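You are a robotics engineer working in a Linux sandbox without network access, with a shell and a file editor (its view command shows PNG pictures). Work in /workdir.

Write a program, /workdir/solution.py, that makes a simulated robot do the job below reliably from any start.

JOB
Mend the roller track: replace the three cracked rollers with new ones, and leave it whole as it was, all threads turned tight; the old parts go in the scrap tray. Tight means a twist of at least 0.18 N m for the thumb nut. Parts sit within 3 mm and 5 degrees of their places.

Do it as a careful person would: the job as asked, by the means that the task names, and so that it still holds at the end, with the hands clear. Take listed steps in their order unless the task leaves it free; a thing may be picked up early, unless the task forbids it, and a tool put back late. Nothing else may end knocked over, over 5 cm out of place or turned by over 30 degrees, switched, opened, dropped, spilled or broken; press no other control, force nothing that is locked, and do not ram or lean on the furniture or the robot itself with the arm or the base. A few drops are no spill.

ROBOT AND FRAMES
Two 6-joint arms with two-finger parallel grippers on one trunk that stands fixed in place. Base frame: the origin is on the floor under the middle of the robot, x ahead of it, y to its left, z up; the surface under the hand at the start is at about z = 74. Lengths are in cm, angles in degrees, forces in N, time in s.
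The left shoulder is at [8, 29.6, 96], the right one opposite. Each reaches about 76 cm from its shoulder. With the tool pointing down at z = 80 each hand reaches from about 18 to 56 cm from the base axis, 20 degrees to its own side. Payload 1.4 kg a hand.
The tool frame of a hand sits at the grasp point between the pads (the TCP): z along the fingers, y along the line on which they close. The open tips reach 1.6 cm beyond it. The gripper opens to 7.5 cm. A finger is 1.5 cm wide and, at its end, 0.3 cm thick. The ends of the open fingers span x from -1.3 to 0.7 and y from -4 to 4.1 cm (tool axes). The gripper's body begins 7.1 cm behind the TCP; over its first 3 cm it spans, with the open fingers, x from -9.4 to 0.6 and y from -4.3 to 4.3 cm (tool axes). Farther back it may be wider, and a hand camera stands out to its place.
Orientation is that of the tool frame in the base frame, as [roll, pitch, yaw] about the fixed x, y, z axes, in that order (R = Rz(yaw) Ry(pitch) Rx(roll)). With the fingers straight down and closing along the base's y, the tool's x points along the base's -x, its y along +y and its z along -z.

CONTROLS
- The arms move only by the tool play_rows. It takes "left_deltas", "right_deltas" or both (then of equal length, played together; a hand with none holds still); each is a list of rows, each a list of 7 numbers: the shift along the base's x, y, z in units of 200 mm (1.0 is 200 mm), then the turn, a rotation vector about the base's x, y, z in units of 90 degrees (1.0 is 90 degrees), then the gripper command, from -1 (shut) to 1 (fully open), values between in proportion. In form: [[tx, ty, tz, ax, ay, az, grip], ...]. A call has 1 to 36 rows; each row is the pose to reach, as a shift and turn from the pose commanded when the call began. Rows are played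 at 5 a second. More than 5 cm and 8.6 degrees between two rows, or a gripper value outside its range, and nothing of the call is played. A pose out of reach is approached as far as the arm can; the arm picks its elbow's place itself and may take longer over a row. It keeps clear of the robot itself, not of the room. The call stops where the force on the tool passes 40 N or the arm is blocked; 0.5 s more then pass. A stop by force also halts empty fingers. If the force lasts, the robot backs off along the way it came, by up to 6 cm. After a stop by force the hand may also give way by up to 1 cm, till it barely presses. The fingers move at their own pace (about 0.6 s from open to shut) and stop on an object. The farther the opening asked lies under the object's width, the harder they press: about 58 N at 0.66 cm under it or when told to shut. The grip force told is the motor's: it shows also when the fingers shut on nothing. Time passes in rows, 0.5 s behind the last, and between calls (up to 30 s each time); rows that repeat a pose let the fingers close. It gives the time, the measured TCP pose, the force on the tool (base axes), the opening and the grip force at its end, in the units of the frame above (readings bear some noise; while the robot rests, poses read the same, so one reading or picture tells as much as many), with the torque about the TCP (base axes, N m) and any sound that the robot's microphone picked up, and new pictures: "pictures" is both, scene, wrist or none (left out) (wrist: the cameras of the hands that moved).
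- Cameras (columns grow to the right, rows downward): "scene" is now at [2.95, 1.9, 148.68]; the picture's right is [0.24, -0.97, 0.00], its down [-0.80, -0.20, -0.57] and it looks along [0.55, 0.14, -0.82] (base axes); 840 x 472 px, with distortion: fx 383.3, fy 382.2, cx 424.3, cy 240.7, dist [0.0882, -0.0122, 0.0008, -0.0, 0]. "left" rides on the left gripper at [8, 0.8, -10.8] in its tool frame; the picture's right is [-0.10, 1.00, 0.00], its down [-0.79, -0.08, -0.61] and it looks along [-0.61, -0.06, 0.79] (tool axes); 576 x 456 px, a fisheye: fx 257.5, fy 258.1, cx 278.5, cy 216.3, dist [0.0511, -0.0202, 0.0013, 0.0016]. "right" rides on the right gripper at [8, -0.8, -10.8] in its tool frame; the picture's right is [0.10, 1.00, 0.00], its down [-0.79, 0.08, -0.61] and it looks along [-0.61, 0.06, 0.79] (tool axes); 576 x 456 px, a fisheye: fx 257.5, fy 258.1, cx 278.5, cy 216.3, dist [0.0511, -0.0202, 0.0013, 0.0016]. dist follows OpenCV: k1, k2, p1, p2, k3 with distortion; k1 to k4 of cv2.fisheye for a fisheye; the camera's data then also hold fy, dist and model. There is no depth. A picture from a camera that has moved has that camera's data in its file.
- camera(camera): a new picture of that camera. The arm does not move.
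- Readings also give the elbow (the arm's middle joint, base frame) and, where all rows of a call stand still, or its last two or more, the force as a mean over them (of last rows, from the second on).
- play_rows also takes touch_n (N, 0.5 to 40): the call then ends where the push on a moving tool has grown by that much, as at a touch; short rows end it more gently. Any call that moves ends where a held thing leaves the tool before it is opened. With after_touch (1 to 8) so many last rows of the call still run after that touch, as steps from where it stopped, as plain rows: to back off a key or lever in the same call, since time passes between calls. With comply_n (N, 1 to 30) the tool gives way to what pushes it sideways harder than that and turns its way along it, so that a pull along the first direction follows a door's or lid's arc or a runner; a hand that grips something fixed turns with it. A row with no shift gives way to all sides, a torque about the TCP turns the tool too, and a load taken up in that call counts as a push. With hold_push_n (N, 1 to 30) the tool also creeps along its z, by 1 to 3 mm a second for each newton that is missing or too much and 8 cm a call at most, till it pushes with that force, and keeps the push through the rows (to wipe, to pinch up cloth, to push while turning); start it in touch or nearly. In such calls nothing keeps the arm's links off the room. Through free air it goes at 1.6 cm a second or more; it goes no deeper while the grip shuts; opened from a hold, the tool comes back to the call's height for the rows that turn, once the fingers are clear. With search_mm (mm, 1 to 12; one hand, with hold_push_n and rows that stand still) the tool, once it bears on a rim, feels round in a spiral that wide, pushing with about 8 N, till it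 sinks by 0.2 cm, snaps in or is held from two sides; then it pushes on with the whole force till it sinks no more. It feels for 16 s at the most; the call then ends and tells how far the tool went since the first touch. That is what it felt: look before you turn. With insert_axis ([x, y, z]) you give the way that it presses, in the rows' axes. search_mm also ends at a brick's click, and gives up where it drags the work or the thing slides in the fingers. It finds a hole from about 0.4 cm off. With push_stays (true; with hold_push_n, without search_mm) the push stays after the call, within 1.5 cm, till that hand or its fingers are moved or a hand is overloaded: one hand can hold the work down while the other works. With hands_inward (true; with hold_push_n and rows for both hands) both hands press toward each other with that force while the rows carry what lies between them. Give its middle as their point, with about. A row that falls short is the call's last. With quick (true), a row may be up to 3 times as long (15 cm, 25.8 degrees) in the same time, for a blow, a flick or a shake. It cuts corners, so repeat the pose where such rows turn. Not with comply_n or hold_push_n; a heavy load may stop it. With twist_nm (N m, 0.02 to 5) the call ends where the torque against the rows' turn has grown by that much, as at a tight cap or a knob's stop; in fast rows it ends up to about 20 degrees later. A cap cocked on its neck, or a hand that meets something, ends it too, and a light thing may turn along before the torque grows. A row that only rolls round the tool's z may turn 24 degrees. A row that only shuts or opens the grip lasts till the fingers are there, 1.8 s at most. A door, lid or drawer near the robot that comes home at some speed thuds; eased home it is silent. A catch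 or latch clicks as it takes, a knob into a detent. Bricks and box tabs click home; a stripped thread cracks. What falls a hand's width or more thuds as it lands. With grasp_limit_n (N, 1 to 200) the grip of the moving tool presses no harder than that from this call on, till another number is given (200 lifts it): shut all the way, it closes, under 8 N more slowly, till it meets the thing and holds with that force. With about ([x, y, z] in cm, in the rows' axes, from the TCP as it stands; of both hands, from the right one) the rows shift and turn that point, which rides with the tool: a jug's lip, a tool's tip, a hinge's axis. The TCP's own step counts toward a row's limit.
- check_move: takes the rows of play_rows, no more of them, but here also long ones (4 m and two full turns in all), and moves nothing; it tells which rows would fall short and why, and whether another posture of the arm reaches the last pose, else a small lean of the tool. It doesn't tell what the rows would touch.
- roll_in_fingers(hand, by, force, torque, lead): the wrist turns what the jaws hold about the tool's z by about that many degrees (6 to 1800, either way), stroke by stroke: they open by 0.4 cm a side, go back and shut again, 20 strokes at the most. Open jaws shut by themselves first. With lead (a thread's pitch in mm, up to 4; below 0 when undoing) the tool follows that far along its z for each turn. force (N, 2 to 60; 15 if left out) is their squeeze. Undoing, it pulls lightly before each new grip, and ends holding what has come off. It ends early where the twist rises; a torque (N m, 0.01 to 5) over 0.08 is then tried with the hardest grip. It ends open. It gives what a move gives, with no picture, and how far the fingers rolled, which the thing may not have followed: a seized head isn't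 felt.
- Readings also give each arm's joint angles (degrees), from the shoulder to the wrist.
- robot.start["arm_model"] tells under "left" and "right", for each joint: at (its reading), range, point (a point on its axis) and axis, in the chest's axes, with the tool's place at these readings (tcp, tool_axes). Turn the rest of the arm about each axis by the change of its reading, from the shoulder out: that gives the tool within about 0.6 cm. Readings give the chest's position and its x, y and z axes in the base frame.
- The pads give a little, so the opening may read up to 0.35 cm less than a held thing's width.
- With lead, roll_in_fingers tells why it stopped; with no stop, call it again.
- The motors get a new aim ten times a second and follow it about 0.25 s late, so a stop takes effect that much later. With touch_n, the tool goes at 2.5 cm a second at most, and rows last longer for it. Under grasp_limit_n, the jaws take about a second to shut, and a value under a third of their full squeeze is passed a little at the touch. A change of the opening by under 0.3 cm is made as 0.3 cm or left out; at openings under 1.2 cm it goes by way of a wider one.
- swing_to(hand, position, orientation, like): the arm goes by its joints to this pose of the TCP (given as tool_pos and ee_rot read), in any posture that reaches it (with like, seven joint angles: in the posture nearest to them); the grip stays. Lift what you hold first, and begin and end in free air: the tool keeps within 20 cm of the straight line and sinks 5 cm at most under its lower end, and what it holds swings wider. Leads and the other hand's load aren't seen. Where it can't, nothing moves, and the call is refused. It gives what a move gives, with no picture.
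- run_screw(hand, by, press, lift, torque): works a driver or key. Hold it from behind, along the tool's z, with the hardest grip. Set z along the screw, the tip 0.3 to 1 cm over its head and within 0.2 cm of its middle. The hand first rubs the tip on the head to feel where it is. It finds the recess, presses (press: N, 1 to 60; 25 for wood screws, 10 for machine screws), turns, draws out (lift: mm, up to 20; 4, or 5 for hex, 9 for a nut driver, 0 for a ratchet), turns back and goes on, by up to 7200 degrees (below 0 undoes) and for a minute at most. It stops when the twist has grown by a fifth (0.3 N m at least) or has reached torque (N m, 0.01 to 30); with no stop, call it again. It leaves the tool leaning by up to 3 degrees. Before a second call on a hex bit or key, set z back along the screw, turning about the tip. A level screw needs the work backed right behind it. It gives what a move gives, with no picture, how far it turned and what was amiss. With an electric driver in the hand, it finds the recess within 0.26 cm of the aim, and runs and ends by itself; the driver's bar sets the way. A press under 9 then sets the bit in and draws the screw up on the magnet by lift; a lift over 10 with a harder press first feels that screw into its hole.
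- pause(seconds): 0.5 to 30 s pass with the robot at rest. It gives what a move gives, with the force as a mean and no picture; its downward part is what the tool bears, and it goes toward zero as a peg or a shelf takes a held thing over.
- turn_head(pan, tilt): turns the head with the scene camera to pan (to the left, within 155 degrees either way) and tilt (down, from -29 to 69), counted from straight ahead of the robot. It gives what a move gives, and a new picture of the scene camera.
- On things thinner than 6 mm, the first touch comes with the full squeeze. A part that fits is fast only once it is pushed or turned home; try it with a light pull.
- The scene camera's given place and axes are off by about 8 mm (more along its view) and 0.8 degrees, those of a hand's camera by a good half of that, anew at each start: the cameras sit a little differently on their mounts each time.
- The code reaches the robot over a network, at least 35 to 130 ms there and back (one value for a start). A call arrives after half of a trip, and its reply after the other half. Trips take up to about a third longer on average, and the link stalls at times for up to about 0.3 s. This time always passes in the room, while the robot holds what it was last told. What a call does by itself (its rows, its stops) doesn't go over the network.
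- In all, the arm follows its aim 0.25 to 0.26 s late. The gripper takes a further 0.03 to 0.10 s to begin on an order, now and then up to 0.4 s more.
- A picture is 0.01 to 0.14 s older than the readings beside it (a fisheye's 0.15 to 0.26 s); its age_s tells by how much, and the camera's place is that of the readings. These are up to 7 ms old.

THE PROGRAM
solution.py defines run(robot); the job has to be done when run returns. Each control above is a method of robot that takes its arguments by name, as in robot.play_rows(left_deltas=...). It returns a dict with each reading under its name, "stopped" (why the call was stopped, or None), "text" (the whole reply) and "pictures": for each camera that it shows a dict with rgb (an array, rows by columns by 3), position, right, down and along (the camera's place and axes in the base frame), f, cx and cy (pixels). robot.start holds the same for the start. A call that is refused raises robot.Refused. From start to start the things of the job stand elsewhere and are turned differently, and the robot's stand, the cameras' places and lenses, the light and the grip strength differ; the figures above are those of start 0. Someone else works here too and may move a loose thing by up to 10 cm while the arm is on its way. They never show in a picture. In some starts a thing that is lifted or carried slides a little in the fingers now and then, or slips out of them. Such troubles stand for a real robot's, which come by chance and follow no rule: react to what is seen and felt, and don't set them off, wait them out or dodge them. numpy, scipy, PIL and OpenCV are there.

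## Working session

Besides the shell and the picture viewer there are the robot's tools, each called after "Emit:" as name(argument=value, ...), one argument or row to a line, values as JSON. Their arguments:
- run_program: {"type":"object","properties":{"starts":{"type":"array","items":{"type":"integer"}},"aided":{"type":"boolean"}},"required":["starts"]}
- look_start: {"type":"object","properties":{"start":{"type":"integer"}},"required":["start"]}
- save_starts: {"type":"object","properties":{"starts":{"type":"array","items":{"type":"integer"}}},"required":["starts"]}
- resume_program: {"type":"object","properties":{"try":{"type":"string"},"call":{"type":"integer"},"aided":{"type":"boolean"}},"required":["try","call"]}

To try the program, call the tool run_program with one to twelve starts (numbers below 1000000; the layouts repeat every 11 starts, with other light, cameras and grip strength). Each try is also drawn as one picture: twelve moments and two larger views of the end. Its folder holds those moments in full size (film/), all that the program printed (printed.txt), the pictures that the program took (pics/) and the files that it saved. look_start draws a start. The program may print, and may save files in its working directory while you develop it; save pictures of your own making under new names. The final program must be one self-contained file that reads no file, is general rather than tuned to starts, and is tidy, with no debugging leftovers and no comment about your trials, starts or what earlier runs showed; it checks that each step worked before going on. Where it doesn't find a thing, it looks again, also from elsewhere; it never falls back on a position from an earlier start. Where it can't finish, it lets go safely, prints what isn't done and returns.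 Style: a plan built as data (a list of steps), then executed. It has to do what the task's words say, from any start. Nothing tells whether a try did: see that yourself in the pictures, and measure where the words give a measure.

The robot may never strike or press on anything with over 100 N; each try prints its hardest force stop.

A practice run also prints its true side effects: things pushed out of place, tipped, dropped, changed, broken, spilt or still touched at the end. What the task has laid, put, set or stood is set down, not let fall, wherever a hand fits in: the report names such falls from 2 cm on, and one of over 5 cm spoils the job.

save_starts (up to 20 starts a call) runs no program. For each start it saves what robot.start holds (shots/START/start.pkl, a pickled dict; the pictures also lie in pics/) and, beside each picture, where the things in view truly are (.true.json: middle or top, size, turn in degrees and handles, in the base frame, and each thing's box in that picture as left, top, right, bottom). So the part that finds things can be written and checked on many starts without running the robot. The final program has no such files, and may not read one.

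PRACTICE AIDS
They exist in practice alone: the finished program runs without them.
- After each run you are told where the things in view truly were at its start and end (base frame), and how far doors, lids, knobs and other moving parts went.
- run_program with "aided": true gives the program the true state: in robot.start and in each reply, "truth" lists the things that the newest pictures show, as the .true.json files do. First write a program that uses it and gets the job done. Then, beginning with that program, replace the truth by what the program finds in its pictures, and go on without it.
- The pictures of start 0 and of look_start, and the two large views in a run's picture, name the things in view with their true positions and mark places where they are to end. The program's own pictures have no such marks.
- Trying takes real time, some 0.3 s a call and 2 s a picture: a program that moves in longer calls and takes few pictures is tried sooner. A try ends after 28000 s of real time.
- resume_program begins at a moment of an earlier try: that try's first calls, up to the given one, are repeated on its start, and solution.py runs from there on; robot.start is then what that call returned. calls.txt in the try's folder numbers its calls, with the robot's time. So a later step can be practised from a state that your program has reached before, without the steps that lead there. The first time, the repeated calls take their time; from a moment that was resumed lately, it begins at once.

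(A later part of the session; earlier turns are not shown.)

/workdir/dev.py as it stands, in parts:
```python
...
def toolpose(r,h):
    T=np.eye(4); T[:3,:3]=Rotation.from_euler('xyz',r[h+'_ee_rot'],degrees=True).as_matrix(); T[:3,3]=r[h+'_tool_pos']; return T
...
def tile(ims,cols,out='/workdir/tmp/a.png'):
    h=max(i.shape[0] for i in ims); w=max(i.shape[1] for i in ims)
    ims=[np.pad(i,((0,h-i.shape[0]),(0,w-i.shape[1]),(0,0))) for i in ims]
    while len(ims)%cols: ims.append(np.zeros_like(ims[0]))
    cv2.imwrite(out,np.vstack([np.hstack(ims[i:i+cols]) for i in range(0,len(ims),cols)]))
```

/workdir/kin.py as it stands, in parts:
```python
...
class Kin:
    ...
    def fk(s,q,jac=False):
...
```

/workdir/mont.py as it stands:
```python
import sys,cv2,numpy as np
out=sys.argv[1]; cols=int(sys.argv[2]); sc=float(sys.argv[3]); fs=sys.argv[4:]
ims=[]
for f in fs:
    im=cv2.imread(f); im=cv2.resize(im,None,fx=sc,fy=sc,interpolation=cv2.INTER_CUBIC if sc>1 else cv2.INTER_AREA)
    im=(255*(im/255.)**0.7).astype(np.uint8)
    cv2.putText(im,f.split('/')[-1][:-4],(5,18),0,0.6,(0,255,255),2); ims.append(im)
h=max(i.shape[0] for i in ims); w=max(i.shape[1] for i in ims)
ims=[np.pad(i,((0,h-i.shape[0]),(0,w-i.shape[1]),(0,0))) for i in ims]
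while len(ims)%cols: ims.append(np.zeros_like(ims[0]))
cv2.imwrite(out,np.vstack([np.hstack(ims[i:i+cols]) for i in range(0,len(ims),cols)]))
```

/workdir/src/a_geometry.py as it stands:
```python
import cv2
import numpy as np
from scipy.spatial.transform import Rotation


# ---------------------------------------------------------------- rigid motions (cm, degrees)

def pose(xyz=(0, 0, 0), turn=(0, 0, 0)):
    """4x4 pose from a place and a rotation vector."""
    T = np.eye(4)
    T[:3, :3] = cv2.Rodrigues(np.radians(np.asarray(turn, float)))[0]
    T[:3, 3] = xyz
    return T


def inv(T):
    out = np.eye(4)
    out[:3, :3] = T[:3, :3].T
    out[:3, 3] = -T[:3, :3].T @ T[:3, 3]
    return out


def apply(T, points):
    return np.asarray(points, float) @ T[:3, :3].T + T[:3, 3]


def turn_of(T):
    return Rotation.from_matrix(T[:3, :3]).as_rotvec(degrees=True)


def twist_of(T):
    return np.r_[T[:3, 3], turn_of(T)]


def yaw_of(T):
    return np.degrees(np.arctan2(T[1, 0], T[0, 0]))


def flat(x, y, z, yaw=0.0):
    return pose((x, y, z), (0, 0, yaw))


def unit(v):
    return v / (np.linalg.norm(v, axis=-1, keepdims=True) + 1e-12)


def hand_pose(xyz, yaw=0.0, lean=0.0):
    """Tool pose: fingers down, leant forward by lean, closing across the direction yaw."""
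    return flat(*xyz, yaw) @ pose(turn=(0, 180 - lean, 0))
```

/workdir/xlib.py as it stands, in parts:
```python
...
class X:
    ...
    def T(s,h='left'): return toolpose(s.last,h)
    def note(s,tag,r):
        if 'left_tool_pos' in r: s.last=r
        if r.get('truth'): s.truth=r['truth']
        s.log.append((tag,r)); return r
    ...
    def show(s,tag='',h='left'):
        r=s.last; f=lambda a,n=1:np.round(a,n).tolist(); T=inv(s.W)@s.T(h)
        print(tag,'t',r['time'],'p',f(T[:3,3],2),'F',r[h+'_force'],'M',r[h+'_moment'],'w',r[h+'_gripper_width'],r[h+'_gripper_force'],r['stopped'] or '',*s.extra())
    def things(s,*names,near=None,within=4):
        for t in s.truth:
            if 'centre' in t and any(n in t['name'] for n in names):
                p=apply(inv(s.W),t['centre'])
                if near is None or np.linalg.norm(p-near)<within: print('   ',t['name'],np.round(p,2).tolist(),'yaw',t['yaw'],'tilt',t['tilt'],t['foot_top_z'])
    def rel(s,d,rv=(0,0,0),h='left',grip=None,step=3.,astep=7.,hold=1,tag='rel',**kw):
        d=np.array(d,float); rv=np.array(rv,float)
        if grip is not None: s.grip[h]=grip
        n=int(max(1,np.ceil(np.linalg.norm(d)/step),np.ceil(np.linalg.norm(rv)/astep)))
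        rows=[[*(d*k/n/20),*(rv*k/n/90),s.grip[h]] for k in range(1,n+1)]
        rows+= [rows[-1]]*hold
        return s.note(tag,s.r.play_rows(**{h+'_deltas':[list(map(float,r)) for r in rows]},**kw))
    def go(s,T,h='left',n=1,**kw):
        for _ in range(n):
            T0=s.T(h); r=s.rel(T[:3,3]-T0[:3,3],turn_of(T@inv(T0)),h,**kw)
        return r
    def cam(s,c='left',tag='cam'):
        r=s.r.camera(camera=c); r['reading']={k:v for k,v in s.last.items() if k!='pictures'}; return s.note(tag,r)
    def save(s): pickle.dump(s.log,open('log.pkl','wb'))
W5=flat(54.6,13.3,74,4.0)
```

Emit:
run_program(
  starts=[5],
  aided=true,
)

```text
start 5: the program ran to its end; ended at 292 s after 24 calls; force stops 0; side effects: none; picture: runs/005_start5/film.png
truly, at the start (base frame, cm): track frame middle [54.6, 13.3, 77.6], turned -86.0 degrees; blue roller middle [53.8, 48.0, 76.4], turned -100.0 degrees; blue roller middle [54.0, 21.1, 78.0], turned -86.0 degrees; blue roller middle [52.9, 42.9, 76.4], turned -100.0 degrees; blue roller middle [54.8, 10.7, 78.0], turned -86.0 degrees; blue roller middle [55.2, 5.5, 78.0], turned -86.0 degrees; blue roller middle [52.1, 37.8, 76.4], turned -100.0 degrees; guide bar middle [45.9, 12.7, 79.4], turned -86.0 degrees; guide bar middle [63.3, 13.9, 79.4], turned -86.0 degrees; thumb nut middle [45.9, 12.7, 80.9], turned -86.0 degrees; thumb nut middle [63.3, 13.9, 80.9], turned -86.0 degrees; cracked roller middle [53.6, 26.3, 78.0], turned -86.0 degrees; cracked roller middle [54.4, 15.9, 78.0], turned -86.0 degrees; cracked roller middle [55.5, 0.4, 78.0], turned -86.0 degrees; scrap top [52.8, -13.3, 74.4], turned -90.0 degrees; scrap tray middle [52.8, -13.3, 76.0], turned -90.0 degrees
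truly, at the end (base frame, cm): track frame middle [54.6, 13.3, 77.6], turned -86.0 degrees; blue roller middle [53.8, 48.0, 76.4], turned -100.0 degrees; blue roller middle [54.0, 21.0, 78.0], turned -86.0 degrees; blue roller middle [52.9, 42.9, 76.4], turned -100.0 degrees; blue roller middle [54.8, 10.6, 78.0], turned -86.0 degrees; blue roller middle [55.2, 5.5, 78.0], turned -86.0 degrees; blue roller middle [52.1, 37.8, 76.4], turned -100.0 degrees; guide bar middle [45.9, 12.7, 79.4], turned -85.0 degrees; guide bar middle [63.3, 14.0, 79.4], turned -86.0 degrees; thumb nut middle [45.9, 12.7, 81.2], turned -104.0 degrees; thumb nut middle [63.3, 14.0, 80.9], turned -86.0 degrees; cracked roller middle [53.6, 26.2, 78.0], turned -86.0 degrees; cracked roller middle [54.4, 15.8, 78.0], turned -86.0 degrees; cracked roller middle [55.5, 0.3, 78.0], turned -86.0 degrees; scrap top [52.8, -13.3, 74.4], turned -90.0 degrees; glasses case middle [37.8, -42.0, 75.8], turned -3.0 degrees
rolled', 'strokes', 'truth', 'pictures']
roll t 130.2 p [-8.67, -0.07, 8.47] F [0.9, 0.1, -0.5] M [0.0, 0.01, 0.02] w 7.5 0.1  fingers rolled: -360.0 strokes: 3
    thumb nut [-8.72, 0.01, 7.1] yaw 76.0 tilt 0 [80.4, 81.9]
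    track frame [0.0, 0.0, 3.6] yaw -86.0 tilt 0 [74.0, 81.3]
roll t 223.6 p [-8.63, 0.01, 7.55] F [0.0, -0.4, -0.7] M [0.01, 0.02, -0.02] w 7.48 0.0 it turns too hard, or the strokes slip, at about 2.33 N m fingers rolled: -193.0 strokes: 5 stopped: it turns too hard, or the strokes slip, at about 2.33 N m
    thumb nut [-8.72, 0.01, 7.2] yaw -98.0 tilt 0 [80.4, 81.9]
    track frame [0.0, 0.0, 3.6] yaw -86.0 tilt 0 [74.0, 81.3]
roll t 238.2 p [-8.73, -0.01, 7.58] F [0.5, 0.0, -0.3] M [0.0, 0.0, -0.03] w 4.59 0.1 it turns too hard, or the strokes slip, at about 2.12 N m fingers rolled: -3.0 strokes: 2 stopped: it turns too hard, or the strokes slip, at about 2.12 N m
    thumb nut [-8.72, 0.01, 7.2] yaw -100.0 tilt 0 [80.4, 81.9]
    track frame [0.0, 0.0, 3.6] yaw -86.0 tilt 0 [74.0, 81.3]
roll t 251.4 p [-8.7, 0.21, 7.63] F [-0.5, 0.0, 0.5] M [0.02, 0.01, 0.02] w 4.59 0.0 it turns too hard, or the strokes slip, at about 2.16 N m fingers rolled: -3.0 strokes: 2 stopped: it turns too hard, or the strokes slip, at about 2.16 N m
    thumb nut [-8.72, 0.01, 7.2] yaw -100.0 tilt 0 [80.4, 81.9]
    track frame [0.0, 0.0, 3.6] yaw -86.0 tilt 0 [74.0, 81.3]
roll t 264.9 p [-8.64, 0.1, 7.55] F [0.1, 0.0, 0.1] M [0.03, 0.01, 0.0] w 4.59 0.1 it turns too hard, or the strokes slip, at about 2.14 N m fingers rolled: -4.0 strokes: 2 stopped: it turns too hard, or the strokes slip, at about 2.14 N m
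    thumb nut [-8.72, 0.01, 7.2] yaw -100.0 tilt 0 [80.4, 81.9]
    track frame [0.0, 0.0, 3.6] yaw -86.0 tilt 0 [74.0, 81.3]
roll t 278.1 p [-8.7, 0.19, 7.63] F [0.7, -0.2, -0.3] M [0.0, 0.01, -0.02] w 4.59 0.0 it turns too hard, or the strokes slip, at about 2.03 N m fingers rolled: -3.0 strokes: 2 stopped: it turns too hard, or the strokes slip, at about 2.03 N m
    thumb nut [-8.72, 0.01, 7.2] yaw -102.0 tilt 0 [80.4, 81.9]
    track frame [0.0, 0.0, 3.6] yaw -86.0 tilt 0 [74.0, 81.3]
roll t 291.9 p [-8.73, 0.09, 7.39] F [0.2, -0.3, 0.0] M [-0.01, 0.01, -0.02] w 4.59 0.1 it turns too hard, or the strokes slip, at about 2.13 N m fingers rolled: -3.0 strokes: 2 stopped: it turns too hard, or the strokes slip, at about 2.13 N m
    thumb nut [-8.72, 0.01, 7.2] yaw -104.0 tilt 0 [80.4, 81.9]
    track frame [0.0, 0.0, 3.6] yaw -86.0 tilt 0 [74.0, 81.3]
```

```bash
cd /workdir; grep -v '^left_\|^right_\|^chest\|^head\|frame' runs/005_start5/printed.txt | head -16 | cut -c1-260; P=runs/005_start5/pics; python3 mont.py tmp/a.png 3 1 $(ls $P/*left.png | sed -n 2,7p)
```

```text
above t 6.4 p [-8.7, 0.02, 12.11] F [-0.6, 0.9, 0.6] M [0.0, 0.03, 0.0] w 4.9 0.1 
at t 9.8 p [-8.71, 0.01, 7.87] F [0.6, -0.1, 0.5] M [-0.01, 0.05, 0.0] w 4.9 0.0 
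    thumb nut [-8.72, 0.01, 6.9] yaw -86.0 tilt 0 [80.2, 81.7]
roll t 76.1 p [-8.87, -0.26, 8.11] F [-0.1, -0.4, -0.3] M [0.01, -0.02, -0.01] w 7.5 0.0  fingers rolled: -169.0 strokes: 3
    thumb nut [-8.72, 0.01, 7.0] yaw 81.0 tilt 0 [80.3, 81.8]
time: 76.1
fingers rolled: -169.0
strokes: 3 ['stopped', 'text', 'time', 'left_tool_pos', 'left_ee_rot', 'left_force', 'left_mean force', 'left_moment', 'left_gripper_width', 'left_gripper_force', 'left_joint angles', 'left_elbow', 'right_tool_pos', 'right_ee_rot', 'right_force', 'right_mean f
roll t 130.2 p [-8.67, -0.07, 8.47] F [0.9, 0.1, -0.5] M [0.0, 0.01, 0.02] w 7.5 0.1  fingers rolled: -360.0 strokes: 3
    thumb nut [-8.72, 0.01, 7.1] yaw 76.0 tilt 0 [80.4, 81.9]
roll t 223.6 p [-8.63, 0.01, 7.55] F [0.0, -0.4, -0.7] M [0.01, 0.02, -0.02] w 7.48 0.0 it turns too hard, or the strokes slip, at about 2.33 N m fingers rolled: -193.0 strokes: 5 stopped: it turns too hard, or the strokes slip, at about 2.33 N m
    thumb nut [-8.72, 0.01, 7.2] yaw -98.0 tilt 0 [80.4, 81.9]
roll t 238.2 p [-8.73, -0.01, 7.58] F [0.5, 0.0, -0.3] M [0.0, 0.0, -0.03] w 4.59 0.1 it turns too hard, or the strokes slip, at about 2.12 N m fingers rolled: -3.0 strokes: 2 stopped: it turns too hard, or the strokes slip, at about 2.12 N m
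    thumb nut [-8.72, 0.01, 7.2] yaw -100.0 tilt 0 [80.4, 81.9]
roll t 251.4 p [-8.7, 0.21, 7.63] F [-0.5, 0.0, 0.5] M [0.02, 0.01, 0.02] w 4.59 0.0 it turns too hard, or the strokes slip, at about 2.16 N m fingers rolled: -3.0 strokes: 2 stopped: it turns too hard, or the strokes slip, at about 2.16 N m
    thumb nut [-8.72, 0.01, 7.2] yaw -100.0 tilt 0 [80.4, 81.9]
```

View /workdir/tmp/a.png

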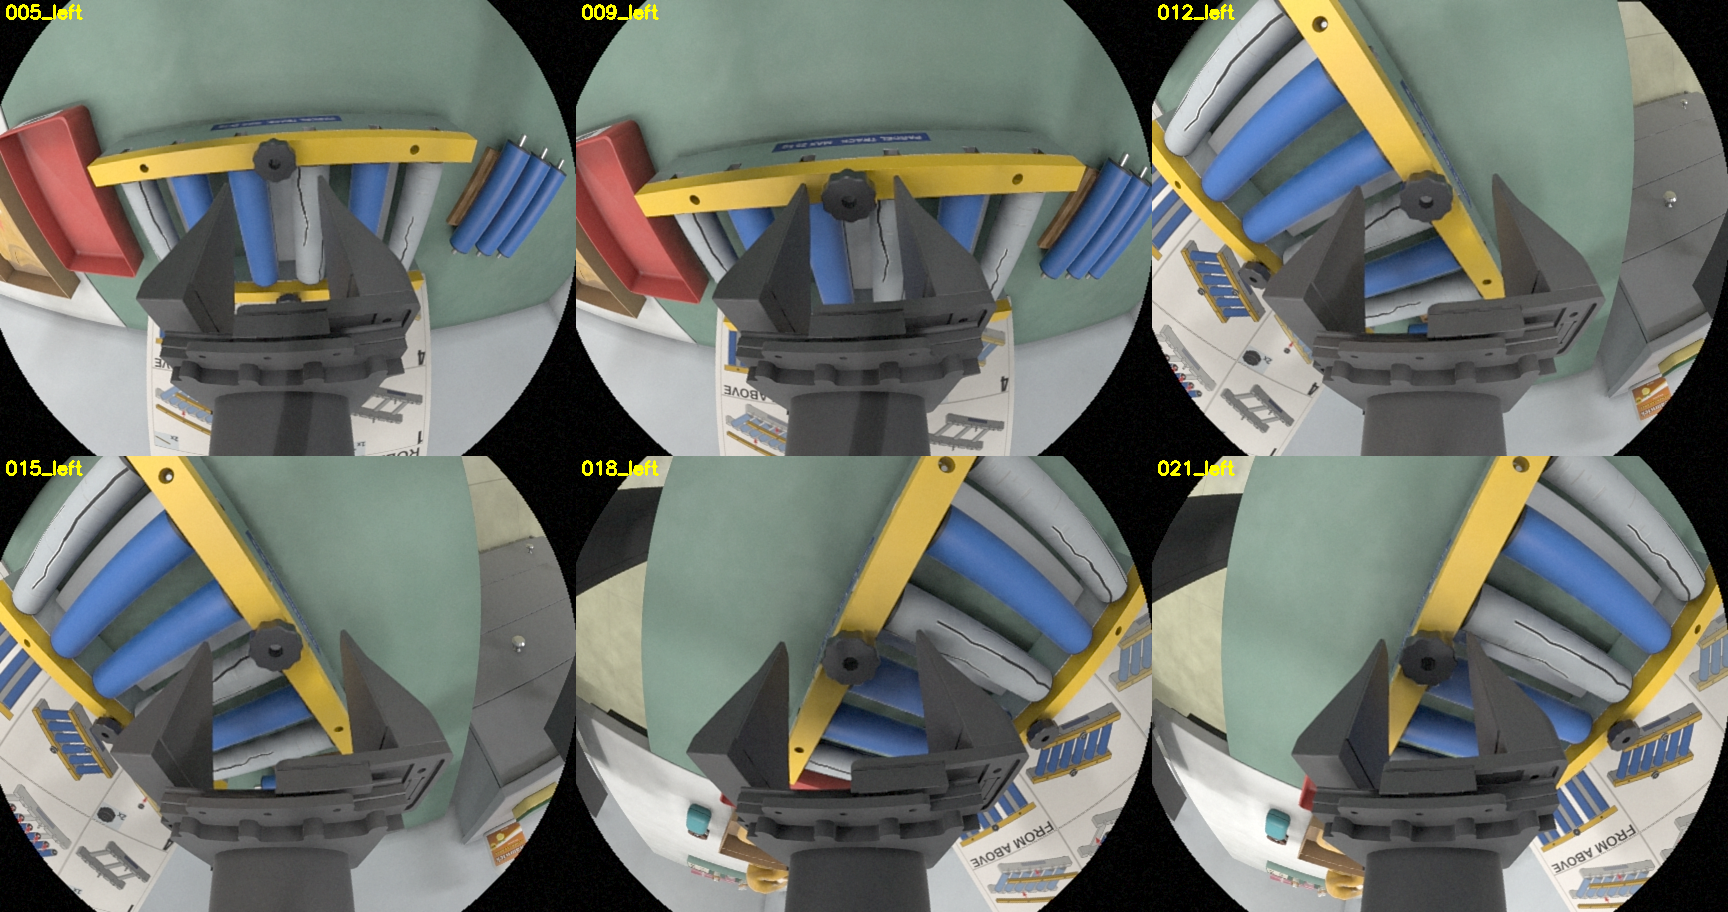

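```bash
cd /workdir; cat > exp4.py <<'EOF'
def run(robot):
    x=X(robot); W=x.W=W5
    x.go(hand_pose([28,-38,97]),'right')
    x.go(W@hand_pose((-8.7,0,12),-75),n=1,grip=.1)
    z=8.25
    for k in range(24):
        x.go(W@hand_pose((-8.7,0,z),-75),n=2,grip=.1,astep=8.5)
        x.rel((0,0,0),grip=-1,hold=2,grasp_limit_n=30); z0=x.T()[2,3]
        if k==0: x.show('shut'); x.cam()
        rows=[[0,0,0.05*i/8/20,0,0,144*i/8/90,-1] for i in range(1,9)]
        try: x.note('turn',robot.play_rows(left_deltas=rows+rows[-1:]))
        except robot.Refused as e:
            print(e); x.rel((0,0,.05),(0,0,144),astep=8.5)
        x.show('turned'); z1=x.T()[2,3]
        x.rel((0,0,.6),hold=2); x.show('pull'); z2=x.T()[2,3]
        x.cam(); x.things('nut',near=(-8.7,0,7)); 
        if z2-z1>.42: break
        x.rel((0,0,-.6)); x.rel((0,0,0),grip=.1,hold=1)
        z+=.05
    x.rel((0,0,2)); x.show('up'); x.cam(); x.things('nut','frame','bar')
    x.save()
EOF
cat src/a_geometry.py src/b_vision.py xlib.py exp4.py > solution.py
```

```text
(no output)
```

Emit:
run_program(
  starts=[5],
  aided=true,
)

```text
start 5: the program ran to its end; ended at 226 s after 139 calls; force stops 0; side effects: rt nut0 is still touched; picture: runs/006_start5/film.png
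truly, at the start (base frame, cm): track frame middle [54.6, 13.3, 77.6], turned -86.0 degrees; blue roller middle [53.8, 48.0, 76.4], turned -100.0 degrees; blue roller middle [54.0, 21.1, 78.0], turned -86.0 degrees; blue roller middle [52.9, 42.9, 76.4], turned -100.0 degrees; blue roller middle [54.8, 10.7, 78.0], turned -86.0 degrees; blue roller middle [55.2, 5.5, 78.0], turned -86.0 degrees; blue roller middle [52.1, 37.8, 76.4], turned -100.0 degrees; guide bar middle [45.9, 12.7, 79.4], turned -86.0 degrees; guide bar middle [63.3, 13.9, 79.4], turned -86.0 degrees; thumb nut middle [45.9, 12.7, 80.9], turned -86.0 degrees; thumb nut middle [63.3, 13.9, 80.9], turned -86.0 degrees; cracked roller middle [53.6, 26.3, 78.0], turned -86.0 degrees; cracked roller middle [54.4, 15.9, 78.0], turned -86.0 degrees; cracked roller middle [55.5, 0.4, 78.0], turned -86.0 degrees; scrap top [52.8, -13.3, 74.4], turned -90.0 degrees; scrap tray middle [52.8, -13.3, 76.0], turned -90.0 degrees
truly, at the end (base frame, cm): track frame middle [54.5, 13.3, 77.6], turned -86.0 degrees; blue roller middle [53.8, 48.0, 76.4], turned -100.0 degrees; blue roller middle [53.9, 21.1, 78.0], turned -86.0 degrees; blue roller middle [52.9, 42.9, 76.4], turned -100.0 degrees; blue roller middle [54.7, 10.7, 78.0], turned -86.0 degrees; blue roller middle [55.1, 5.6, 78.0], turned -85.0 degrees; blue roller middle [52.1, 37.8, 76.4], turned -100.0 degrees; guide bar middle [45.9, 12.6, 79.4], turned -85.0 degrees; guide bar middle [63.2, 13.9, 79.4], turned -86.0 degrees; thumb nut middle [45.8, 12.6, 84.4], turned 171.0 degrees; thumb nut middle [63.2, 13.9, 80.9], turned -85.0 degrees; cracked roller middle [53.4, 26.3, 78.0], turned -85.0 degrees; cracked roller middle [54.3,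 15.9, 78.0], turned -86.0 degrees; cracked roller middle [55.5, 0.4, 78.0], turned -86.0 degrees; scrap top [52.8, -13.3, 74.4], turned -90.0 degrees; glasses case middle [37.8, -42.0, 75.8], turned -3.0 degrees
, 8.58] F [0.5, 0.0, -3.2] M [0.03, 0.13, 0.02] w 2.86 26.1 
    thumb nut [-8.83, -0.08, 7.4] yaw 108.0 tilt 0 [80.6, 82.1]
turned t 131.6 p [-8.87, -0.26, 8.49] F [0.8, -1.2, 0.4] M [0.0, 0.03, -0.01] w 2.86 25.9 
pull t 132.8 p [-8.94, -0.25, 8.5] F [0.9, -1.4, -4.4] M [-0.02, 0.02, -0.02] w 2.86 25.6 
    thumb nut [-8.83, -0.08, 7.4] yaw -109.0 tilt 0 [80.7, 82.2]
turned t 144.7 p [-8.88, -0.22, 8.65] F [-1.5, -0.1, 0.0] M [0.0, 0.13, -0.01] w 2.88 26.2 
pull t 146.1 p [-8.93, -0.21, 8.69] F [0.3, -0.6, -3.8] M [0.0, 0.06, -0.06] w 2.88 25.8 
    thumb nut [-8.83, -0.08, 7.5] yaw 34.0 tilt 0 [80.7, 82.2]
turned t 157.9 p [-8.87, -0.21, 8.8] F [0.7, -0.6, 0.3] M [-0.07, -0.2, 0.07] w 2.91 25.7 
pull t 159.2 p [-8.92, -0.21, 8.79] F [-1.2, 0.0, -3.2] M [-0.11, -0.18, -0.03] w 2.91 26.2 
    thumb nut [-8.83, -0.08, 7.5] yaw 177.0 tilt 0 [80.8, 82.3]
turned t 171.2 p [-8.85, -0.18, 8.71] F [0.5, -0.5, 0.3] M [0.02, 0.02, -0.04] w 2.86 30.6 
pull t 172.4 p [-8.87, -0.15, 8.73] F [1.7, -0.7, -2.7] M [0.07, 0.15, -0.01] w 2.86 31.4 
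    thumb nut [-8.83, -0.08, 7.6] yaw -41.0 tilt 0 [80.8, 82.3]
turned t 184.4 p [-8.86, -0.19, 8.8] F [-0.3, -0.9, 0.1] M [0.04, -0.13, -0.02] w 2.83 30.9 
pull t 185.7 p [-8.91, -0.17, 8.82] F [0.7, -1.0, -2.4] M [0.0, -0.06, -0.03] w 2.83 31.7 
    thumb nut [-8.83, -0.08, 7.6] yaw 102.0 tilt 0 [80.9, 82.4]
turned t 197.5 p [-8.91, -0.33, 8.95] F [0.6, -0.7, 0.3] M [0.03, 0.24, -0.07] w 2.88 25.8 
pull t 198.8 p [-8.96, -0.31, 8.97] F [2.3, -1.1, -3.1] M [0.0, 0.18, -0.06] w 2.88 25.3 
    thumb nut [-8.83, -0.08, 7.7] yaw -114.0 tilt 0 [80.9, 82.4]
turned t 210.6 p [-8.64, -0.26, 9.37] F [0.8, 0.0, 0.8] M [0.06, 0.0, -0.02] w 2.91 26.6 
pull t 211.9 p [-8.89, -0.13, 9.4] F [1.2, 0.2, 0.4] M [-0.02, 0.0, 0.0] w 2.91 26.6 
    thumb nut [-8.83, -0.08, 8.1] yaw 29.0 tilt 0 [81.3, 82.8]
turned t 223.7 p [-8.9, -0.26, 9.01] F [0.9, -0.3, 0.0] M [-0.01, 0.01, 0.01] w 2.88 26.1 
pull t 224.9 p [-8.99, -0.21, 9.46] F [1.0, 0.2, -0.9] M [0.02, -0.04, -0.02] w 2.88 26.7 
    thumb nut [-8.93, -0.08, 8.3] yaw 170.0 tilt 0 [81.5, 83.0]
up t 226.1 p [-8.89, -0.22, 11.54] F [-0.2, 0.3, -0.5] M [0.01, -0.01, -0.01] w 2.88 26.6 
    track frame [-0.1, 0.01, 3.6] yaw -86.0 tilt 0 [74.0, 81.3]
    guide bar [-8.73, -0.09, 5.4] yaw -85.0 tilt 0 [78.6, 80.2]
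    guide bar [8.62, -0.0, 5.4] yaw -86.0 tilt 0 [78.6, 80.2]
    thumb nut [-8.83, -0.08, 10.4] yaw 171.0 tilt 0 [83.6, 85.1]
    thumb nut [8.62, -0.0, 6.9] yaw -85.0 tilt 0 [80.2, 81.7]
```

```bash
cd /workdir; head -12 runs/006_start5/printed.txt | cut -c1-200; grep -c pull runs/006_start5/printed.txt; grep 'thumb nut' runs/006_start5/printed.txt | awk '{printf "%s %s | ", $5,$7}'; P=runs/006_start5/pics; python3 - <<'EOF'
from dev import *
fs=sorted(glob.glob('runs/006_start5/pics/*left.png'))
ims=[cv2.resize(cv2.imread(f)[110:280,200:360],None,fx=3.5,fy=3.5,interpolation=cv2.INTER_CUBIC) for f in (fs[1],fs[-2],fs[-1])]
tile(ims,3)
EOF
```

```text
shut t 10.3 p [-8.71, 0.01, 7.77] F [-0.1, 0.7, -0.4] M [-0.09, 0.11, 0.03] w 2.91 31.4 
turned t 12.8 p [-8.91, -0.31, 7.83] F [1.7, -1.2, 0.8] M [0.21, 0.16, -0.02] w 2.83 32.0 
pull t 14.0 p [-8.96, -0.3, 7.86] F [1.6, -1.5, -2.8] M [0.06, 0.1, -0.03] w 2.83 32.4 
    thumb nut [-8.83, -0.08, 7.0] yaw 44.0 tilt 0 [80.2, 81.7]
turned t 25.9 p [-8.9, -0.31, 8.22] F [0.2, -0.8, -0.7] M [0.01, -0.19, 0.01] w 2.86 31.2 
pull t 27.1 p [-8.95, -0.29, 8.24] F [-0.3, -1.5, -3.3] M [-0.06, -0.22, -0.01] w 2.86 31.3 
    thumb nut [-8.83, -0.08, 7.0] yaw -173.0 tilt 0 [80.3, 81.8]
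turned t 39.0 p [-8.87, -0.2, 8.32] F [0.3, -1.4, -0.2] M [0.06, 0.19, -0.06] w 2.91 25.6 
pull t 40.2 p [-8.89, -0.18, 8.33] F [0.7, -0.6, -2.8] M [0.01, 0.03, -0.05] w 2.91 26.1 
    thumb nut [-8.83, -0.08, 7.1] yaw -30.0 tilt 0 [80.3, 81.8]
turned t 52.6 p [-8.91, -0.28, 8.35] F [0.9, -1.5, -0.3] M [0.02, 0.01, -0.01] w 2.88 31.7 
pull t 53.9 p [-8.94, -0.27, 8.37] F [0.8, -1.2, -2.1] M [-0.08, -0.13, 0.0] w 2.88 31.4 
17
7.0] 44.0 | 7.0] -173.0 | 7.1] -30.0 | 7.1] 113.0 | 7.2] -105.0 | 7.2] 39.0 | 7.3] -178.0 | 7.3] -35.0 | 7.4] 108.0 | 7.4] -109.0 | 7.5] 34.0 | 7.5] 177.0 | 7.6] -41.0 | 7.6] 102.0 | 7.7] -114.0 | 8.1] 29.0 | 8.3] 170.0 | 10.4] 171.0 | 6.9] -85.0 | 
```

View /workdir/tmp/a.png

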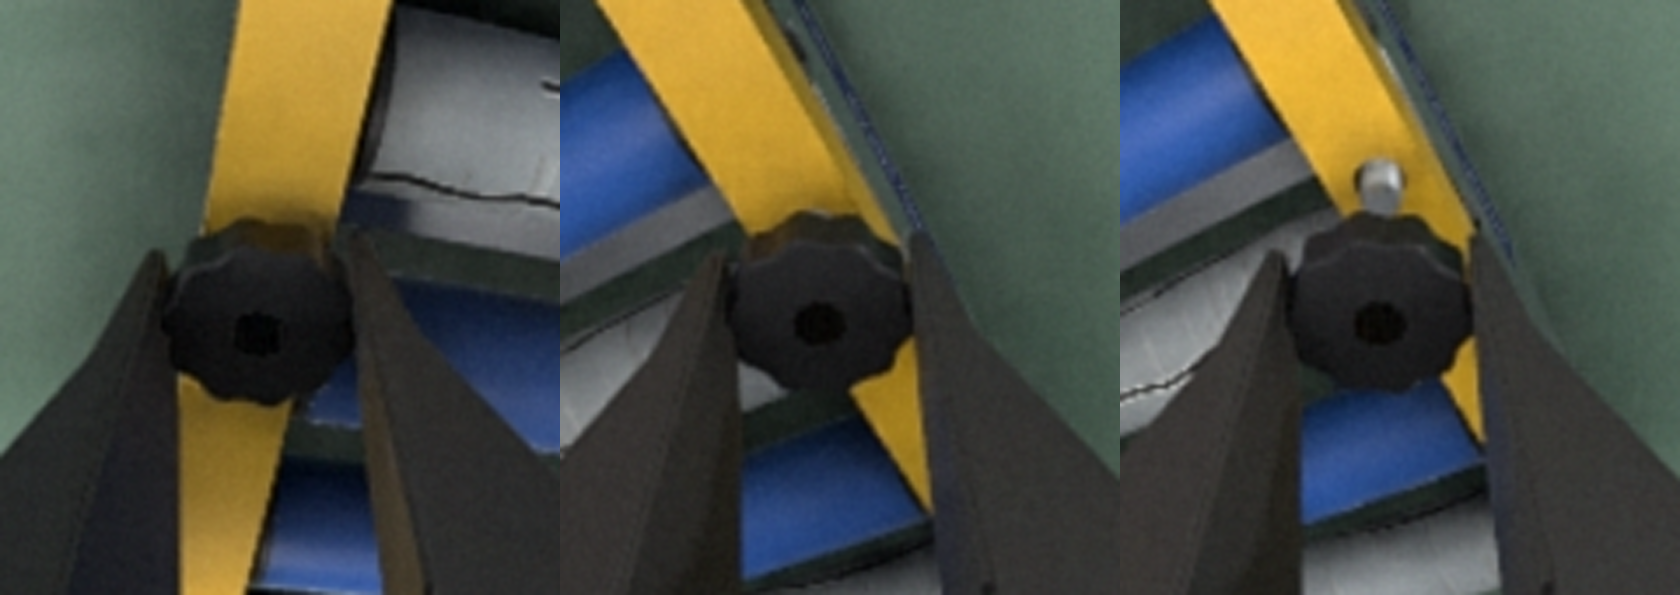

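```bash
cd /workdir; cat > exp5.py <<'EOF'
def run(robot):
    x=X(robot); x.W=np.eye(4); rng=np.random.default_rng(1); out=[]
    cmd=x.T()
    def to(T,hold=1):
        nonlocal cmd
        x.rel(T[:3,3]-cmd[:3,3],turn_of(T@inv(cmd)),hold=hold); cmd=T; out.append((T,x.last))
    for c in (hand_pose((45,13,90),5,0),hand_pose((53,5,90),5,35),hand_pose((46,42,88),-10,20)):
        to(c); to(c); to(c)
        for k in range(25):
            s=rng.choice([.15,.4,1.]); to(pose(rng.normal(size=3)*s)@c@pose(turn=rng.normal(size=3)*s*2),hold=int(rng.choice([0,1,3])))
        for k in range(-4,5): to(pose((0,0,.1*(4-abs(k))))@c)
    pickle.dump((robot.start,out),open('servo.pkl','wb'))
EOF
cat src/a_geometry.py src/b_vision.py xlib.py exp5.py > solution.py
```

```text
(no output)
```

Emit:
run_program(
  starts=[5,21],
)

```text
start 5: the program ran to its end; ended at 124 s after 111 calls; force stops 0; side effects: none; picture: runs/007_start5/film.png
truly, at the start (base frame, cm): track frame middle [54.6, 13.3, 77.6], turned -86.0 degrees; blue roller middle [53.8, 48.0, 76.4], turned -100.0 degrees; blue roller middle [54.0, 21.1, 78.0], turned -86.0 degrees; blue roller middle [52.9, 42.9, 76.4], turned -100.0 degrees; blue roller middle [54.8, 10.7, 78.0], turned -86.0 degrees; blue roller middle [55.2, 5.5, 78.0], turned -86.0 degrees; blue roller middle [52.1, 37.8, 76.4], turned -100.0 degrees; guide bar middle [45.9, 12.7, 79.4], turned -86.0 degrees; guide bar middle [63.3, 13.9, 79.4], turned -86.0 degrees; thumb nut middle [45.9, 12.7, 80.9], turned -86.0 degrees; thumb nut middle [63.3, 13.9, 80.9], turned -86.0 degrees; cracked roller middle [53.6, 26.3, 78.0], turned -86.0 degrees; cracked roller middle [54.4, 15.9, 78.0], turned -86.0 degrees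; cracked roller middle [55.5, 0.4, 78.0], turned -86.0 degrees; scrap top [52.8, -13.3, 74.4], turned -90.0 degrees; scrap tray middle [52.8, -13.3, 76.0], turned -90.0 degrees
truly, at the end (base frame, cm): track frame middle [54.6, 13.3, 77.6], turned -86.0 degrees; blue roller middle [53.8, 48.0, 76.4], turned -100.0 degrees; blue roller middle [54.0, 21.1, 78.0], turned -86.0 degrees; blue roller middle [52.9, 42.9, 76.4], turned -100.0 degrees; blue roller middle [54.8, 10.7, 78.0], turned -86.0 degrees; blue roller middle [55.2, 5.5, 78.0], turned -86.0 degrees; blue roller middle [52.1, 37.8, 76.4], turned -100.0 degrees; guide bar middle [45.9, 12.7, 79.4], turned -86.0 degrees; guide bar middle [63.3, 13.9, 79.4], turned -86.0 degrees; thumb nut middle [45.9, 12.7, 80.9], turned -86.0 degrees; thumb nut middle [63.3, 13.9, 80.9], turned -86.0 degrees; cracked roller middle [53.6, 26.3, 78.0], turned -86.0 degrees; cracked roller middle [54.4, 15.9, 78.0], turned -86.0 degrees; cracked roller middle [55.5, 0.4, 78.0], turned -86.0 degrees; scrap top [52.8, -13.3, 74.4], turned -90.0 degrees; roller rest middle [52.9, 42.8, 74.6], turned -100.0 degrees

start 21: the program ran to its end; ended at 128 s after 111 calls; force stops 0; side effects: none; picture: runs/007_start21/film.png
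truly, at the start (base frame, cm): track frame middle [53.9, 13.4, 77.6], turned -81.0 degrees; blue roller middle [46.5, 48.8, 76.4], turned -95.0 degrees; blue roller middle [52.7, 21.1, 78.0], turned -81.0 degrees; blue roller middle [46.0, 43.6, 76.4], turned -95.0 degrees; blue roller middle [54.3, 10.9, 78.0], turned -81.0 degrees; blue roller middle [55.1, 5.7, 78.0], turned -81.0 degrees; blue roller middle [45.6, 38.5, 76.4], turned -95.0 degrees; guide bar middle [45.3, 12.1, 79.4], turned -81.0 degrees; guide bar middle [62.5, 14.8, 79.4], turned -81.0 degrees; thumb nut middle [45.3, 12.1, 80.9], turned -81.0 degrees; thumb nut middle [62.5, 14.8, 80.9], turned -81.0 degrees; cracked roller middle [51.9, 26.3, 78.0], turned -81.0 degrees; cracked roller middle [53.5, 16.0, 78.0], turned -81.0 degrees; cracked roller middle [55.9, 0.6, 78.0], turned -81.0 degrees; scrap top [52.8, -13.3, 74.4], turned -90.0 degrees; scrap tray middle [52.8, -13.3, 76.0], turned -90.0 degrees
truly, at the end (base frame, cm): track frame middle [53.9, 13.4, 77.6], turned -81.0 degrees; blue roller middle [46.5, 48.8, 76.4], turned -95.0 degrees; blue roller middle [52.7, 21.1, 78.0], turned -81.0 degrees; blue roller middle [46.0, 43.6, 76.4], turned -95.0 degrees; blue roller middle [54.3, 10.9, 78.0], turned -81.0 degrees; blue roller middle [55.1, 5.7, 78.0], turned -81.0 degrees; blue roller middle [45.6, 38.5, 76.4], turned -95.0 degrees; guide bar middle [45.3, 12.1, 79.4], turned -81.0 degrees; guide bar middle [62.5, 14.8, 79.4], turned -81.0 degrees; thumb nut middle [45.3, 12.1, 80.9], turned -81.0 degrees; thumb nut middle [62.5, 14.8, 80.9], turned -81.0 degrees; cracked roller middle [51.9, 26.3, 78.0], turned -81.0 degrees; cracked roller middle [53.5, 16.0,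 78.0], turned -81.0 degrees; cracked roller middle [55.9, 0.6, 78.0], turned -81.0 degrees; scrap top [52.8, -13.3, 74.4], turned -90.0 degrees; roller rest middle [46.0, 43.6, 74.6], turned -95.0 degrees
```

```bash
cd /workdir; cat > t3.py <<'EOF'
from dev import *
from kin import Kin,J
import matplotlib
EOF
python3 -c "import matplotlib" 2>&1; cat > t3.py <<'EOF'
from dev import *
from kin import Kin,J
for st in (5,21):
    s,out=pickle.load(open(f'runs/007_start{st}/servo.pkl','rb')); k=Kin(s,'left'); qp=None; D=[];E=[]
    for i,(T,r) in enumerate(out):
        M=toolpose(r,'left'); q=np.array(r['left_joint angles'])[J]; Jm=k.fk(q,True)[2]
        e=np.r_[M[:3,3]-T[:3,3],np.radians(turn_of(M@inv(T)))]; dq=np.degrees(np.linalg.solve(Jm,e)); qc=q-dq
        if qp is not None and st==5 and (i<12 or 27<i<40 or 64<i<74): print(i,e[:3],dq,'cmd step',qc-qp,r['left_force'])
        if qp is not None: D.append(qc-qp);E.append(dq)
        qp=qc
    D=np.array(D);E=np.array(E)
    for j in range(6):
        print(st,j,'up',E[D[:,j]>.8,j].mean().round(2),E[D[:,j]>.8,j].std().round(2),'down',E[D[:,j]<-.8,j].mean().round(2),E[D[:,j]<-.8,j].std().round(2))
EOF
python3 t3.py
```

```text
Traceback (most recent call last):
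  File "<string>", line 1, in <module>
    import matplotlib
ModuleNotFoundError: No module named 'matplotlib'
1 [-0.09  0.02  0.26] [-0.07 -0.87  0.88 -0.46 -0.23 -0.07] cmd step [ 0.04 -0.1   0.05 -0.   -0.01  0.04] [-0.9, 1.6, 0.9]
2 [-0.09  0.02  0.26] [-0.07 -0.87  0.88 -0.46 -0.23 -0.07] cmd step [0. 0. 0. 0. 0. 0.] [-0.7, 1.2, 0.0]
3 [-0.25 -0.04  0.28] [ 0.33 -0.62  0.43  0.23  0.45  0.2 ] cmd step [-0.59  0.76 -0.05 -0.79 -0.88 -0.26] [0.0, 0.6, 0.4]
4 [-0.08  0.02 -0.24] [-0.05  0.1   0.44 -0.26 -0.17  0.  ] cmd step [ 0.48 -1.12  0.6   0.3   0.72  0.2 ] [0.6, 0.0, -0.3]
5 [-0.01  0.17 -0.01] [-0.28 -0.53  0.93 -0.61 -0.16  0.02] cmd step [ 0.13  0.73 -1.09  0.75  0.39  0.08] [-2.5, 1.5, -0.4]
6 [-0.04 -0.    0.26] [-0.05 -0.47  0.22 -0.   -0.17  0.02] cmd step [-0.03  0.34  0.21 -0.41  0.32 -0.  ] [-1.4, 0.5, 0.0]
7 [-0.08  0.07  0.25] [-0.1  -0.67  0.58 -0.14 -0.04  0.18] cmd step [-2.75  3.29 -3.46  4.04 -1.43 -4.15] [-3.5, 1.1, -0.6]
8 [ 0.07  0.03 -0.33] [-0.15  0.86 -0.67  0.32 -0.28 -0.3 ] cmd step [ 3.75 -5.02  5.35 -5.26  1.23  5.67] [-2.9, 1.9, -0.6]
9 [-0.02 -0.12 -0.17] [-0.01  0.42 -0.28  0.13 -0.39  0.18] cmd step [-0.24 -2.56  4.31 -1.8  -0.08 -1.97] [3.3, -1.0, 0.6]
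10 [ 0.1  -0.1   0.31] [ 0.13 -0.17 -0.49  0.17  0.07 -0.3 ] cmd step [-0.64  4.19 -7.09  4.05 -0.26  0.87] [-2.6, 0.1, -0.6]
11 [0.02 0.26 0.19] [-0.26 -0.55  0.5  -0.16  0.12 -0.23] cmd step [ 1.09  1.18 -1.18  0.13 -0.35  2.73] [-0.7, 0.1, -0.4]
28 [-0.08 -0.09 -0.09] [ 0.07 -0.1   0.4  -0.26 -0.13  0.37] cmd step [ 0.13  0.21 -0.16 -0.44  0.1  -3.22] [3.3, -0.7, 0.0]
29 [-0.03 -0.04 -0.11] [-0.02 -0.03  0.31 -0.24 -0.13  0.38] cmd step [-0.01  0.02 -0.21  0.29  0.   -0.01] [-0.9, -0.7, 0.2]
30 [ 0.01 -0.05 -0.02] [-0.01 -0.02  0.08 -0.1  -0.09  0.39] cmd step [-0.01 -0.01 -0.26  0.16 -0.05 -0.01] [-1.0, 0.0, -0.2]
31 [-0.03 -0.05 -0.1 ] [-0.01 -0.02  0.27 -0.21 -0.13  0.39] cmd step [ 0.1   0.   -0.2   0.21  0.04 -0.  ] [-0.7, 0.2, 0.0]
32 [-0.03 -0.1   0.01] [ 0.05 -0.12  0.18 -0.15 -0.18  0.25] cmd step [-0.06  0.1  -0.31  0.34  0.05  0.14] [2.9, -0.6, 0.4]
33 [-0.02 -0.03  0.03] [-0.03  0.   -0.06  0.1  -0.13  0.27] cmd step [-0.02 -0.12  0.34 -0.35 -0.05 -0.12] [0.6, 0.4, -1.1]
34 [-0.06 -0.04  0.03] [-0.   -0.1   0.13  0.02 -0.13  0.3 ] cmd step [ 0.07  0.11  0.01 -0.12  0.   -0.03] [-0.1, 0.3, -0.3]
35 [-0.04 -0.03  0.12] [-0.02 -0.05 -0.16  0.26 -0.13  0.28] cmd step [-0.08 -0.05  0.29 -0.24 -0.    0.02] [0.3, -0.3, 0.7]
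36 [-0.05 -0.04  0.01] [ 0.   -0.06  0.11  0.   -0.13  0.2 ] cmd step [ 0.08  0.01  0.23 -0.24  0.    0.08] [0.4, 0.0, -0.1]
37 [-0.06  0.13 -0.22] [-0.25  0.14  0.07  0.17 -0.57 -0.16] cmd step [ 10.85  -4.6   11.24 -35.87  20.03   5.57] [0.3, 0.9, -0.7]
38 [-0.06  0.13 -0.21] [-0.25  0.14  0.05  0.19 -0.57 -0.16] cmd step [ 0.    0.    0.02 -0.02  0.    0.  ] [0.5, -0.1, -0.8]
39 [-0.06  0.13 -0.21] [-0.25  0.14  0.05  0.19 -0.57 -0.16] cmd step [0. 0. 0. 0. 0. 0.] [-0.2, 0.0, 0.0]
65 [0.01 0.05 0.47] [-0.01 -0.68  0.28 -0.08  0.22  0.31] cmd step [-0.31  2.96 -4.19  2.69 -0.92 -0.94] [-1.0, 0.5, 0.0]
66 [0.01 0.05 0.39] [-0.03 -0.58  0.25 -0.07  0.15  0.33] cmd step [ 0.02 -0.   -0.17  0.19  0.06  0.09] [-1.1, -0.3, -0.7]
67 [0.01 0.03 0.35] [-0.01 -0.54  0.27 -0.13  0.16  0.35] cmd step [-0.02 -0.04 -0.22  0.25 -0.01 -0.12] [0.2, 0.3, 0.6]
68 [-0.01  0.01  0.26] [ 0.02 -0.41  0.22 -0.08  0.16  0.33] cmd step [ 0.07 -0.03 -0.15  0.25  0.    0.11] [-1.1, 1.2, 0.1]
69 [0.   0.02 0.2 ] [ 0.01 -0.39  0.31 -0.2   0.15  0.32] cmd step [-0.08 -0.02 -0.2   0.23  0.01 -0.08] [-1.0, -0.2, -1.0]
70 [0.   0.03 0.29] [-0.   -0.43  0.18 -0.03  0.15  0.31] cmd step [ 0.01  0.04  0.14 -0.17  0.    0.01] [-1.1, 1.0, -0.2]
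71 [0.02 0.09 0.32] [-0.05 -0.42  0.09  0.09  0.21  0.29] cmd step [ 0.05  0.09  0.19 -0.22 -0.06  0.02] [-2.5, 1.8, -0.8]
72 [-0.03 -0.05  0.47] [ 0.09 -0.57  0.05  0.12  0.16  0.34] cmd step [ 0.06  0.05  0.14 -0.23  0.05  0.04] [1.6, -0.9, 0.4]
73 [-0.02  0.01  0.38] [ 0.03 -0.47  0.04  0.16  0.16  0.34] cmd step [-0.04 -0.1   0.31 -0.24 -0.    0.  ] [0.0, -0.7, -0.1]
5 0 up -0.24 0.11 down 0.1 0.11
5 1 up -0.6 0.27 down 0.26 0.34
5 2 up 0.04 0.41 down 0.5 0.52
5 3 up -0.19 0.29 down 0.1 0.31
5 4 up -0.23 0.14 down 0.18 0.14
5 5 up -0.23 0.09 down 0.22 0.13
21 0 up -0.83 0.72 down -0.63 0.66
21 1 up 1.15 2.0 down 1.78 1.72
21 2 up -1.92 2.1 down -1.6 2.27
21 3 up 0.87 1.33 down 1.47 1.24
21 4 up -0.1 1.21 down 0.46 1.42
21 5 up 0.93 1.48 down 1.81 1.43
```

```bash
cd /workdir; sed -i 's/st==5 and (i<12 or 27<i<40 or 64<i<74)/st==21 and (i<7 or 27<i<40 or 74<i<78)/; s/for st in (5,21)/for st in (21,)/' t3.py; python3 t3.py | head -24; python3 -c "
import pickle
s,out=pickle.load(open('runs/007_start21/servo.pkl','rb'))
print(s['left_tool_pos'],s['left_ee_rot'],s['left_force'])
for T,r in out:
    l=[l for l in r['text'].split('\n') if not l.startswith(('time','left_','right_','chest','head','left joints'))]
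    if l: print(l)
"
```

```text
1 [0.11 0.01 0.17] [-0.06 -0.28  0.04 -0.21 -0.01 -0.06] cmd step [-0.  -0.   0.  -0.  -0.1 -0. ] [-0.9, 1.0, -1.9]
2 [0.11 0.01 0.17] [-0.06 -0.28  0.04 -0.21 -0.01 -0.06] cmd step [0. 0. 0. 0. 0. 0.] [-1.6, 0.1, -0.2]
3 [ 0.01 -0.07  0.13] [ 0.14 -0.01 -0.32  0.23  0.18  0.12] cmd step [-0.61  0.83 -0.15 -0.64 -0.69 -0.18] [-2.7, 1.3, -0.8]
4 [ 0.08 -0.02 -0.29] [-0.09  0.73 -0.55  0.18 -0.22 -0.04] cmd step [ 0.53 -1.14  0.64  0.15  0.7   0.05] [2.0, -1.1, -0.2]
5 [ 0.    0.03 -0.09] [-0.05  0.21 -0.15  0.12 -0.02 -0.04] cmd step [ 0.06  0.72 -0.9   0.66  0.3   0.21] [-2.7, 0.2, -1.0]
6 [-0.02 -0.06  0.15] [ 0.05 -0.15 -0.08  0.11 -0.13 -0.08] cmd step [-0.09  0.36  0.13 -0.39  0.31  0.04] [-3.9, 1.6, -0.8]
28 [-0.08  0.05 -0.2 ] [-0.06  0.1   0.34 -0.12 -0.04  0.24] cmd step [ 0.2   0.22 -0.14 -0.4   0.06 -3.15] [0.6, -0.5, 0.0]
29 [-0.09  0.04 -0.28] [-0.05  0.08  0.55 -0.32 -0.04  0.25] cmd step [-0.02  0.12 -0.31  0.29  0.   -0.02] [-0.7, -0.6, -0.9]
30 [-0.01  0.   -0.24] [-0.04  0.06  0.46 -0.43 -0.04  0.26] cmd step [-0.01 -0.08 -0.21  0.21  0.   -0.01] [1.7, -0.9, -0.1]
31 [-0.02  0.01 -0.35] [-0.06  0.14  0.59 -0.54 -0.09  0.24] cmd step [ 0.02 -0.08 -0.13  0.12  0.04  0.02] [1.5, 0.1, 0.5]
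32 [-0.02  0.01 -0.29] [-0.04  0.01  0.65 -0.58 -0.04  0.26] cmd step [-0.02  0.22 -0.47  0.33 -0.04 -0.02] [0.1, -0.4, -0.9]
33 [ 0.    0.01 -0.19] [-0.05  0.07  0.32 -0.3  -0.04  0.25] cmd step [ 0.01 -0.16  0.43 -0.27 -0.    0.01] [0.9, -0.6, 0.7]
34 [ 0.    0.01 -0.12] [-0.05  0.08  0.16 -0.14 -0.04  0.25] cmd step [-0.   -0.    0.16 -0.26 -0.   -0.  ] [0.8, -0.1, -0.7]
35 [-0.03  0.05 -0.1 ] [-0.09 -0.06  0.35 -0.2  -0.04  0.21] cmd step [ 0.03  0.13  0.11 -0.14  0.    0.03] [0.3, 0.5, 0.1]
36 [-0.09  0.03 -0.2 ] [-0.04  0.09  0.35 -0.13 -0.04  0.26] cmd step [-0.05 -0.15  0.5  -0.37 -0.   -0.05] [0.9, -0.4, 0.1]
37 [ 0.06  0.16 -0.21] [-0.23  0.27 -0.08  0.07 -0.18 -0.1 ] cmd step [ 10.89  -4.58  11.13 -35.8   20.04   5.57] [-0.6, -0.3, 0.6]
38 [ 0.04  0.09 -0.21] [-0.15  0.33 -0.19  0.14 -0.14 -0.03] cmd step [ 0.02 -0.06  0.1  -0.07 -0.04  0.02] [1.5, -0.1, 0.4]
39 [ 0.04  0.09 -0.21] [-0.15  0.33 -0.19  0.14 -0.14 -0.03] cmd step [0. 0. 0. 0. 0. 0.] [0.5, 0.1, 0.1]
75 [ 0.44  1.22 -0.99] [-0.89  4.22 -4.5   2.18  1.94  3.08] cmd step [-0.   -0.02  0.03 -0.01 -0.   -0.  ] [-0.3, -1.0, 0.1]
76 [ 0.44  1.22 -0.99] [-0.89  4.22 -4.5   2.18  1.94  3.08] cmd step [0. 0. 0. 0. 0. 0.] [-0.4, -0.7, 0.2]
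77 [ 0.39  1.34 -1.1 ] [-1.07  4.33 -4.4   2.08  1.93  2.77] cmd step [ 0.87  0.09 -0.9   1.5   0.21  1.01] [-0.5, 0.2, 0.5]
21 0 up -0.83 0.72 down -0.63 0.66
21 1 up 1.15 2.0 down 1.78 1.72
21 2 up -1.92 2.1 down -1.6 2.27
[29.43, 26.25, 103.15] [-179.8, -0.1, -180.0] [-0.4, 0.3, 0.0]
['left hand out of reach, approached as far as the arm can: row 1 (row 1: the arm would meet the other arm; short by 0.3 cm and 1.0 degrees)']
```

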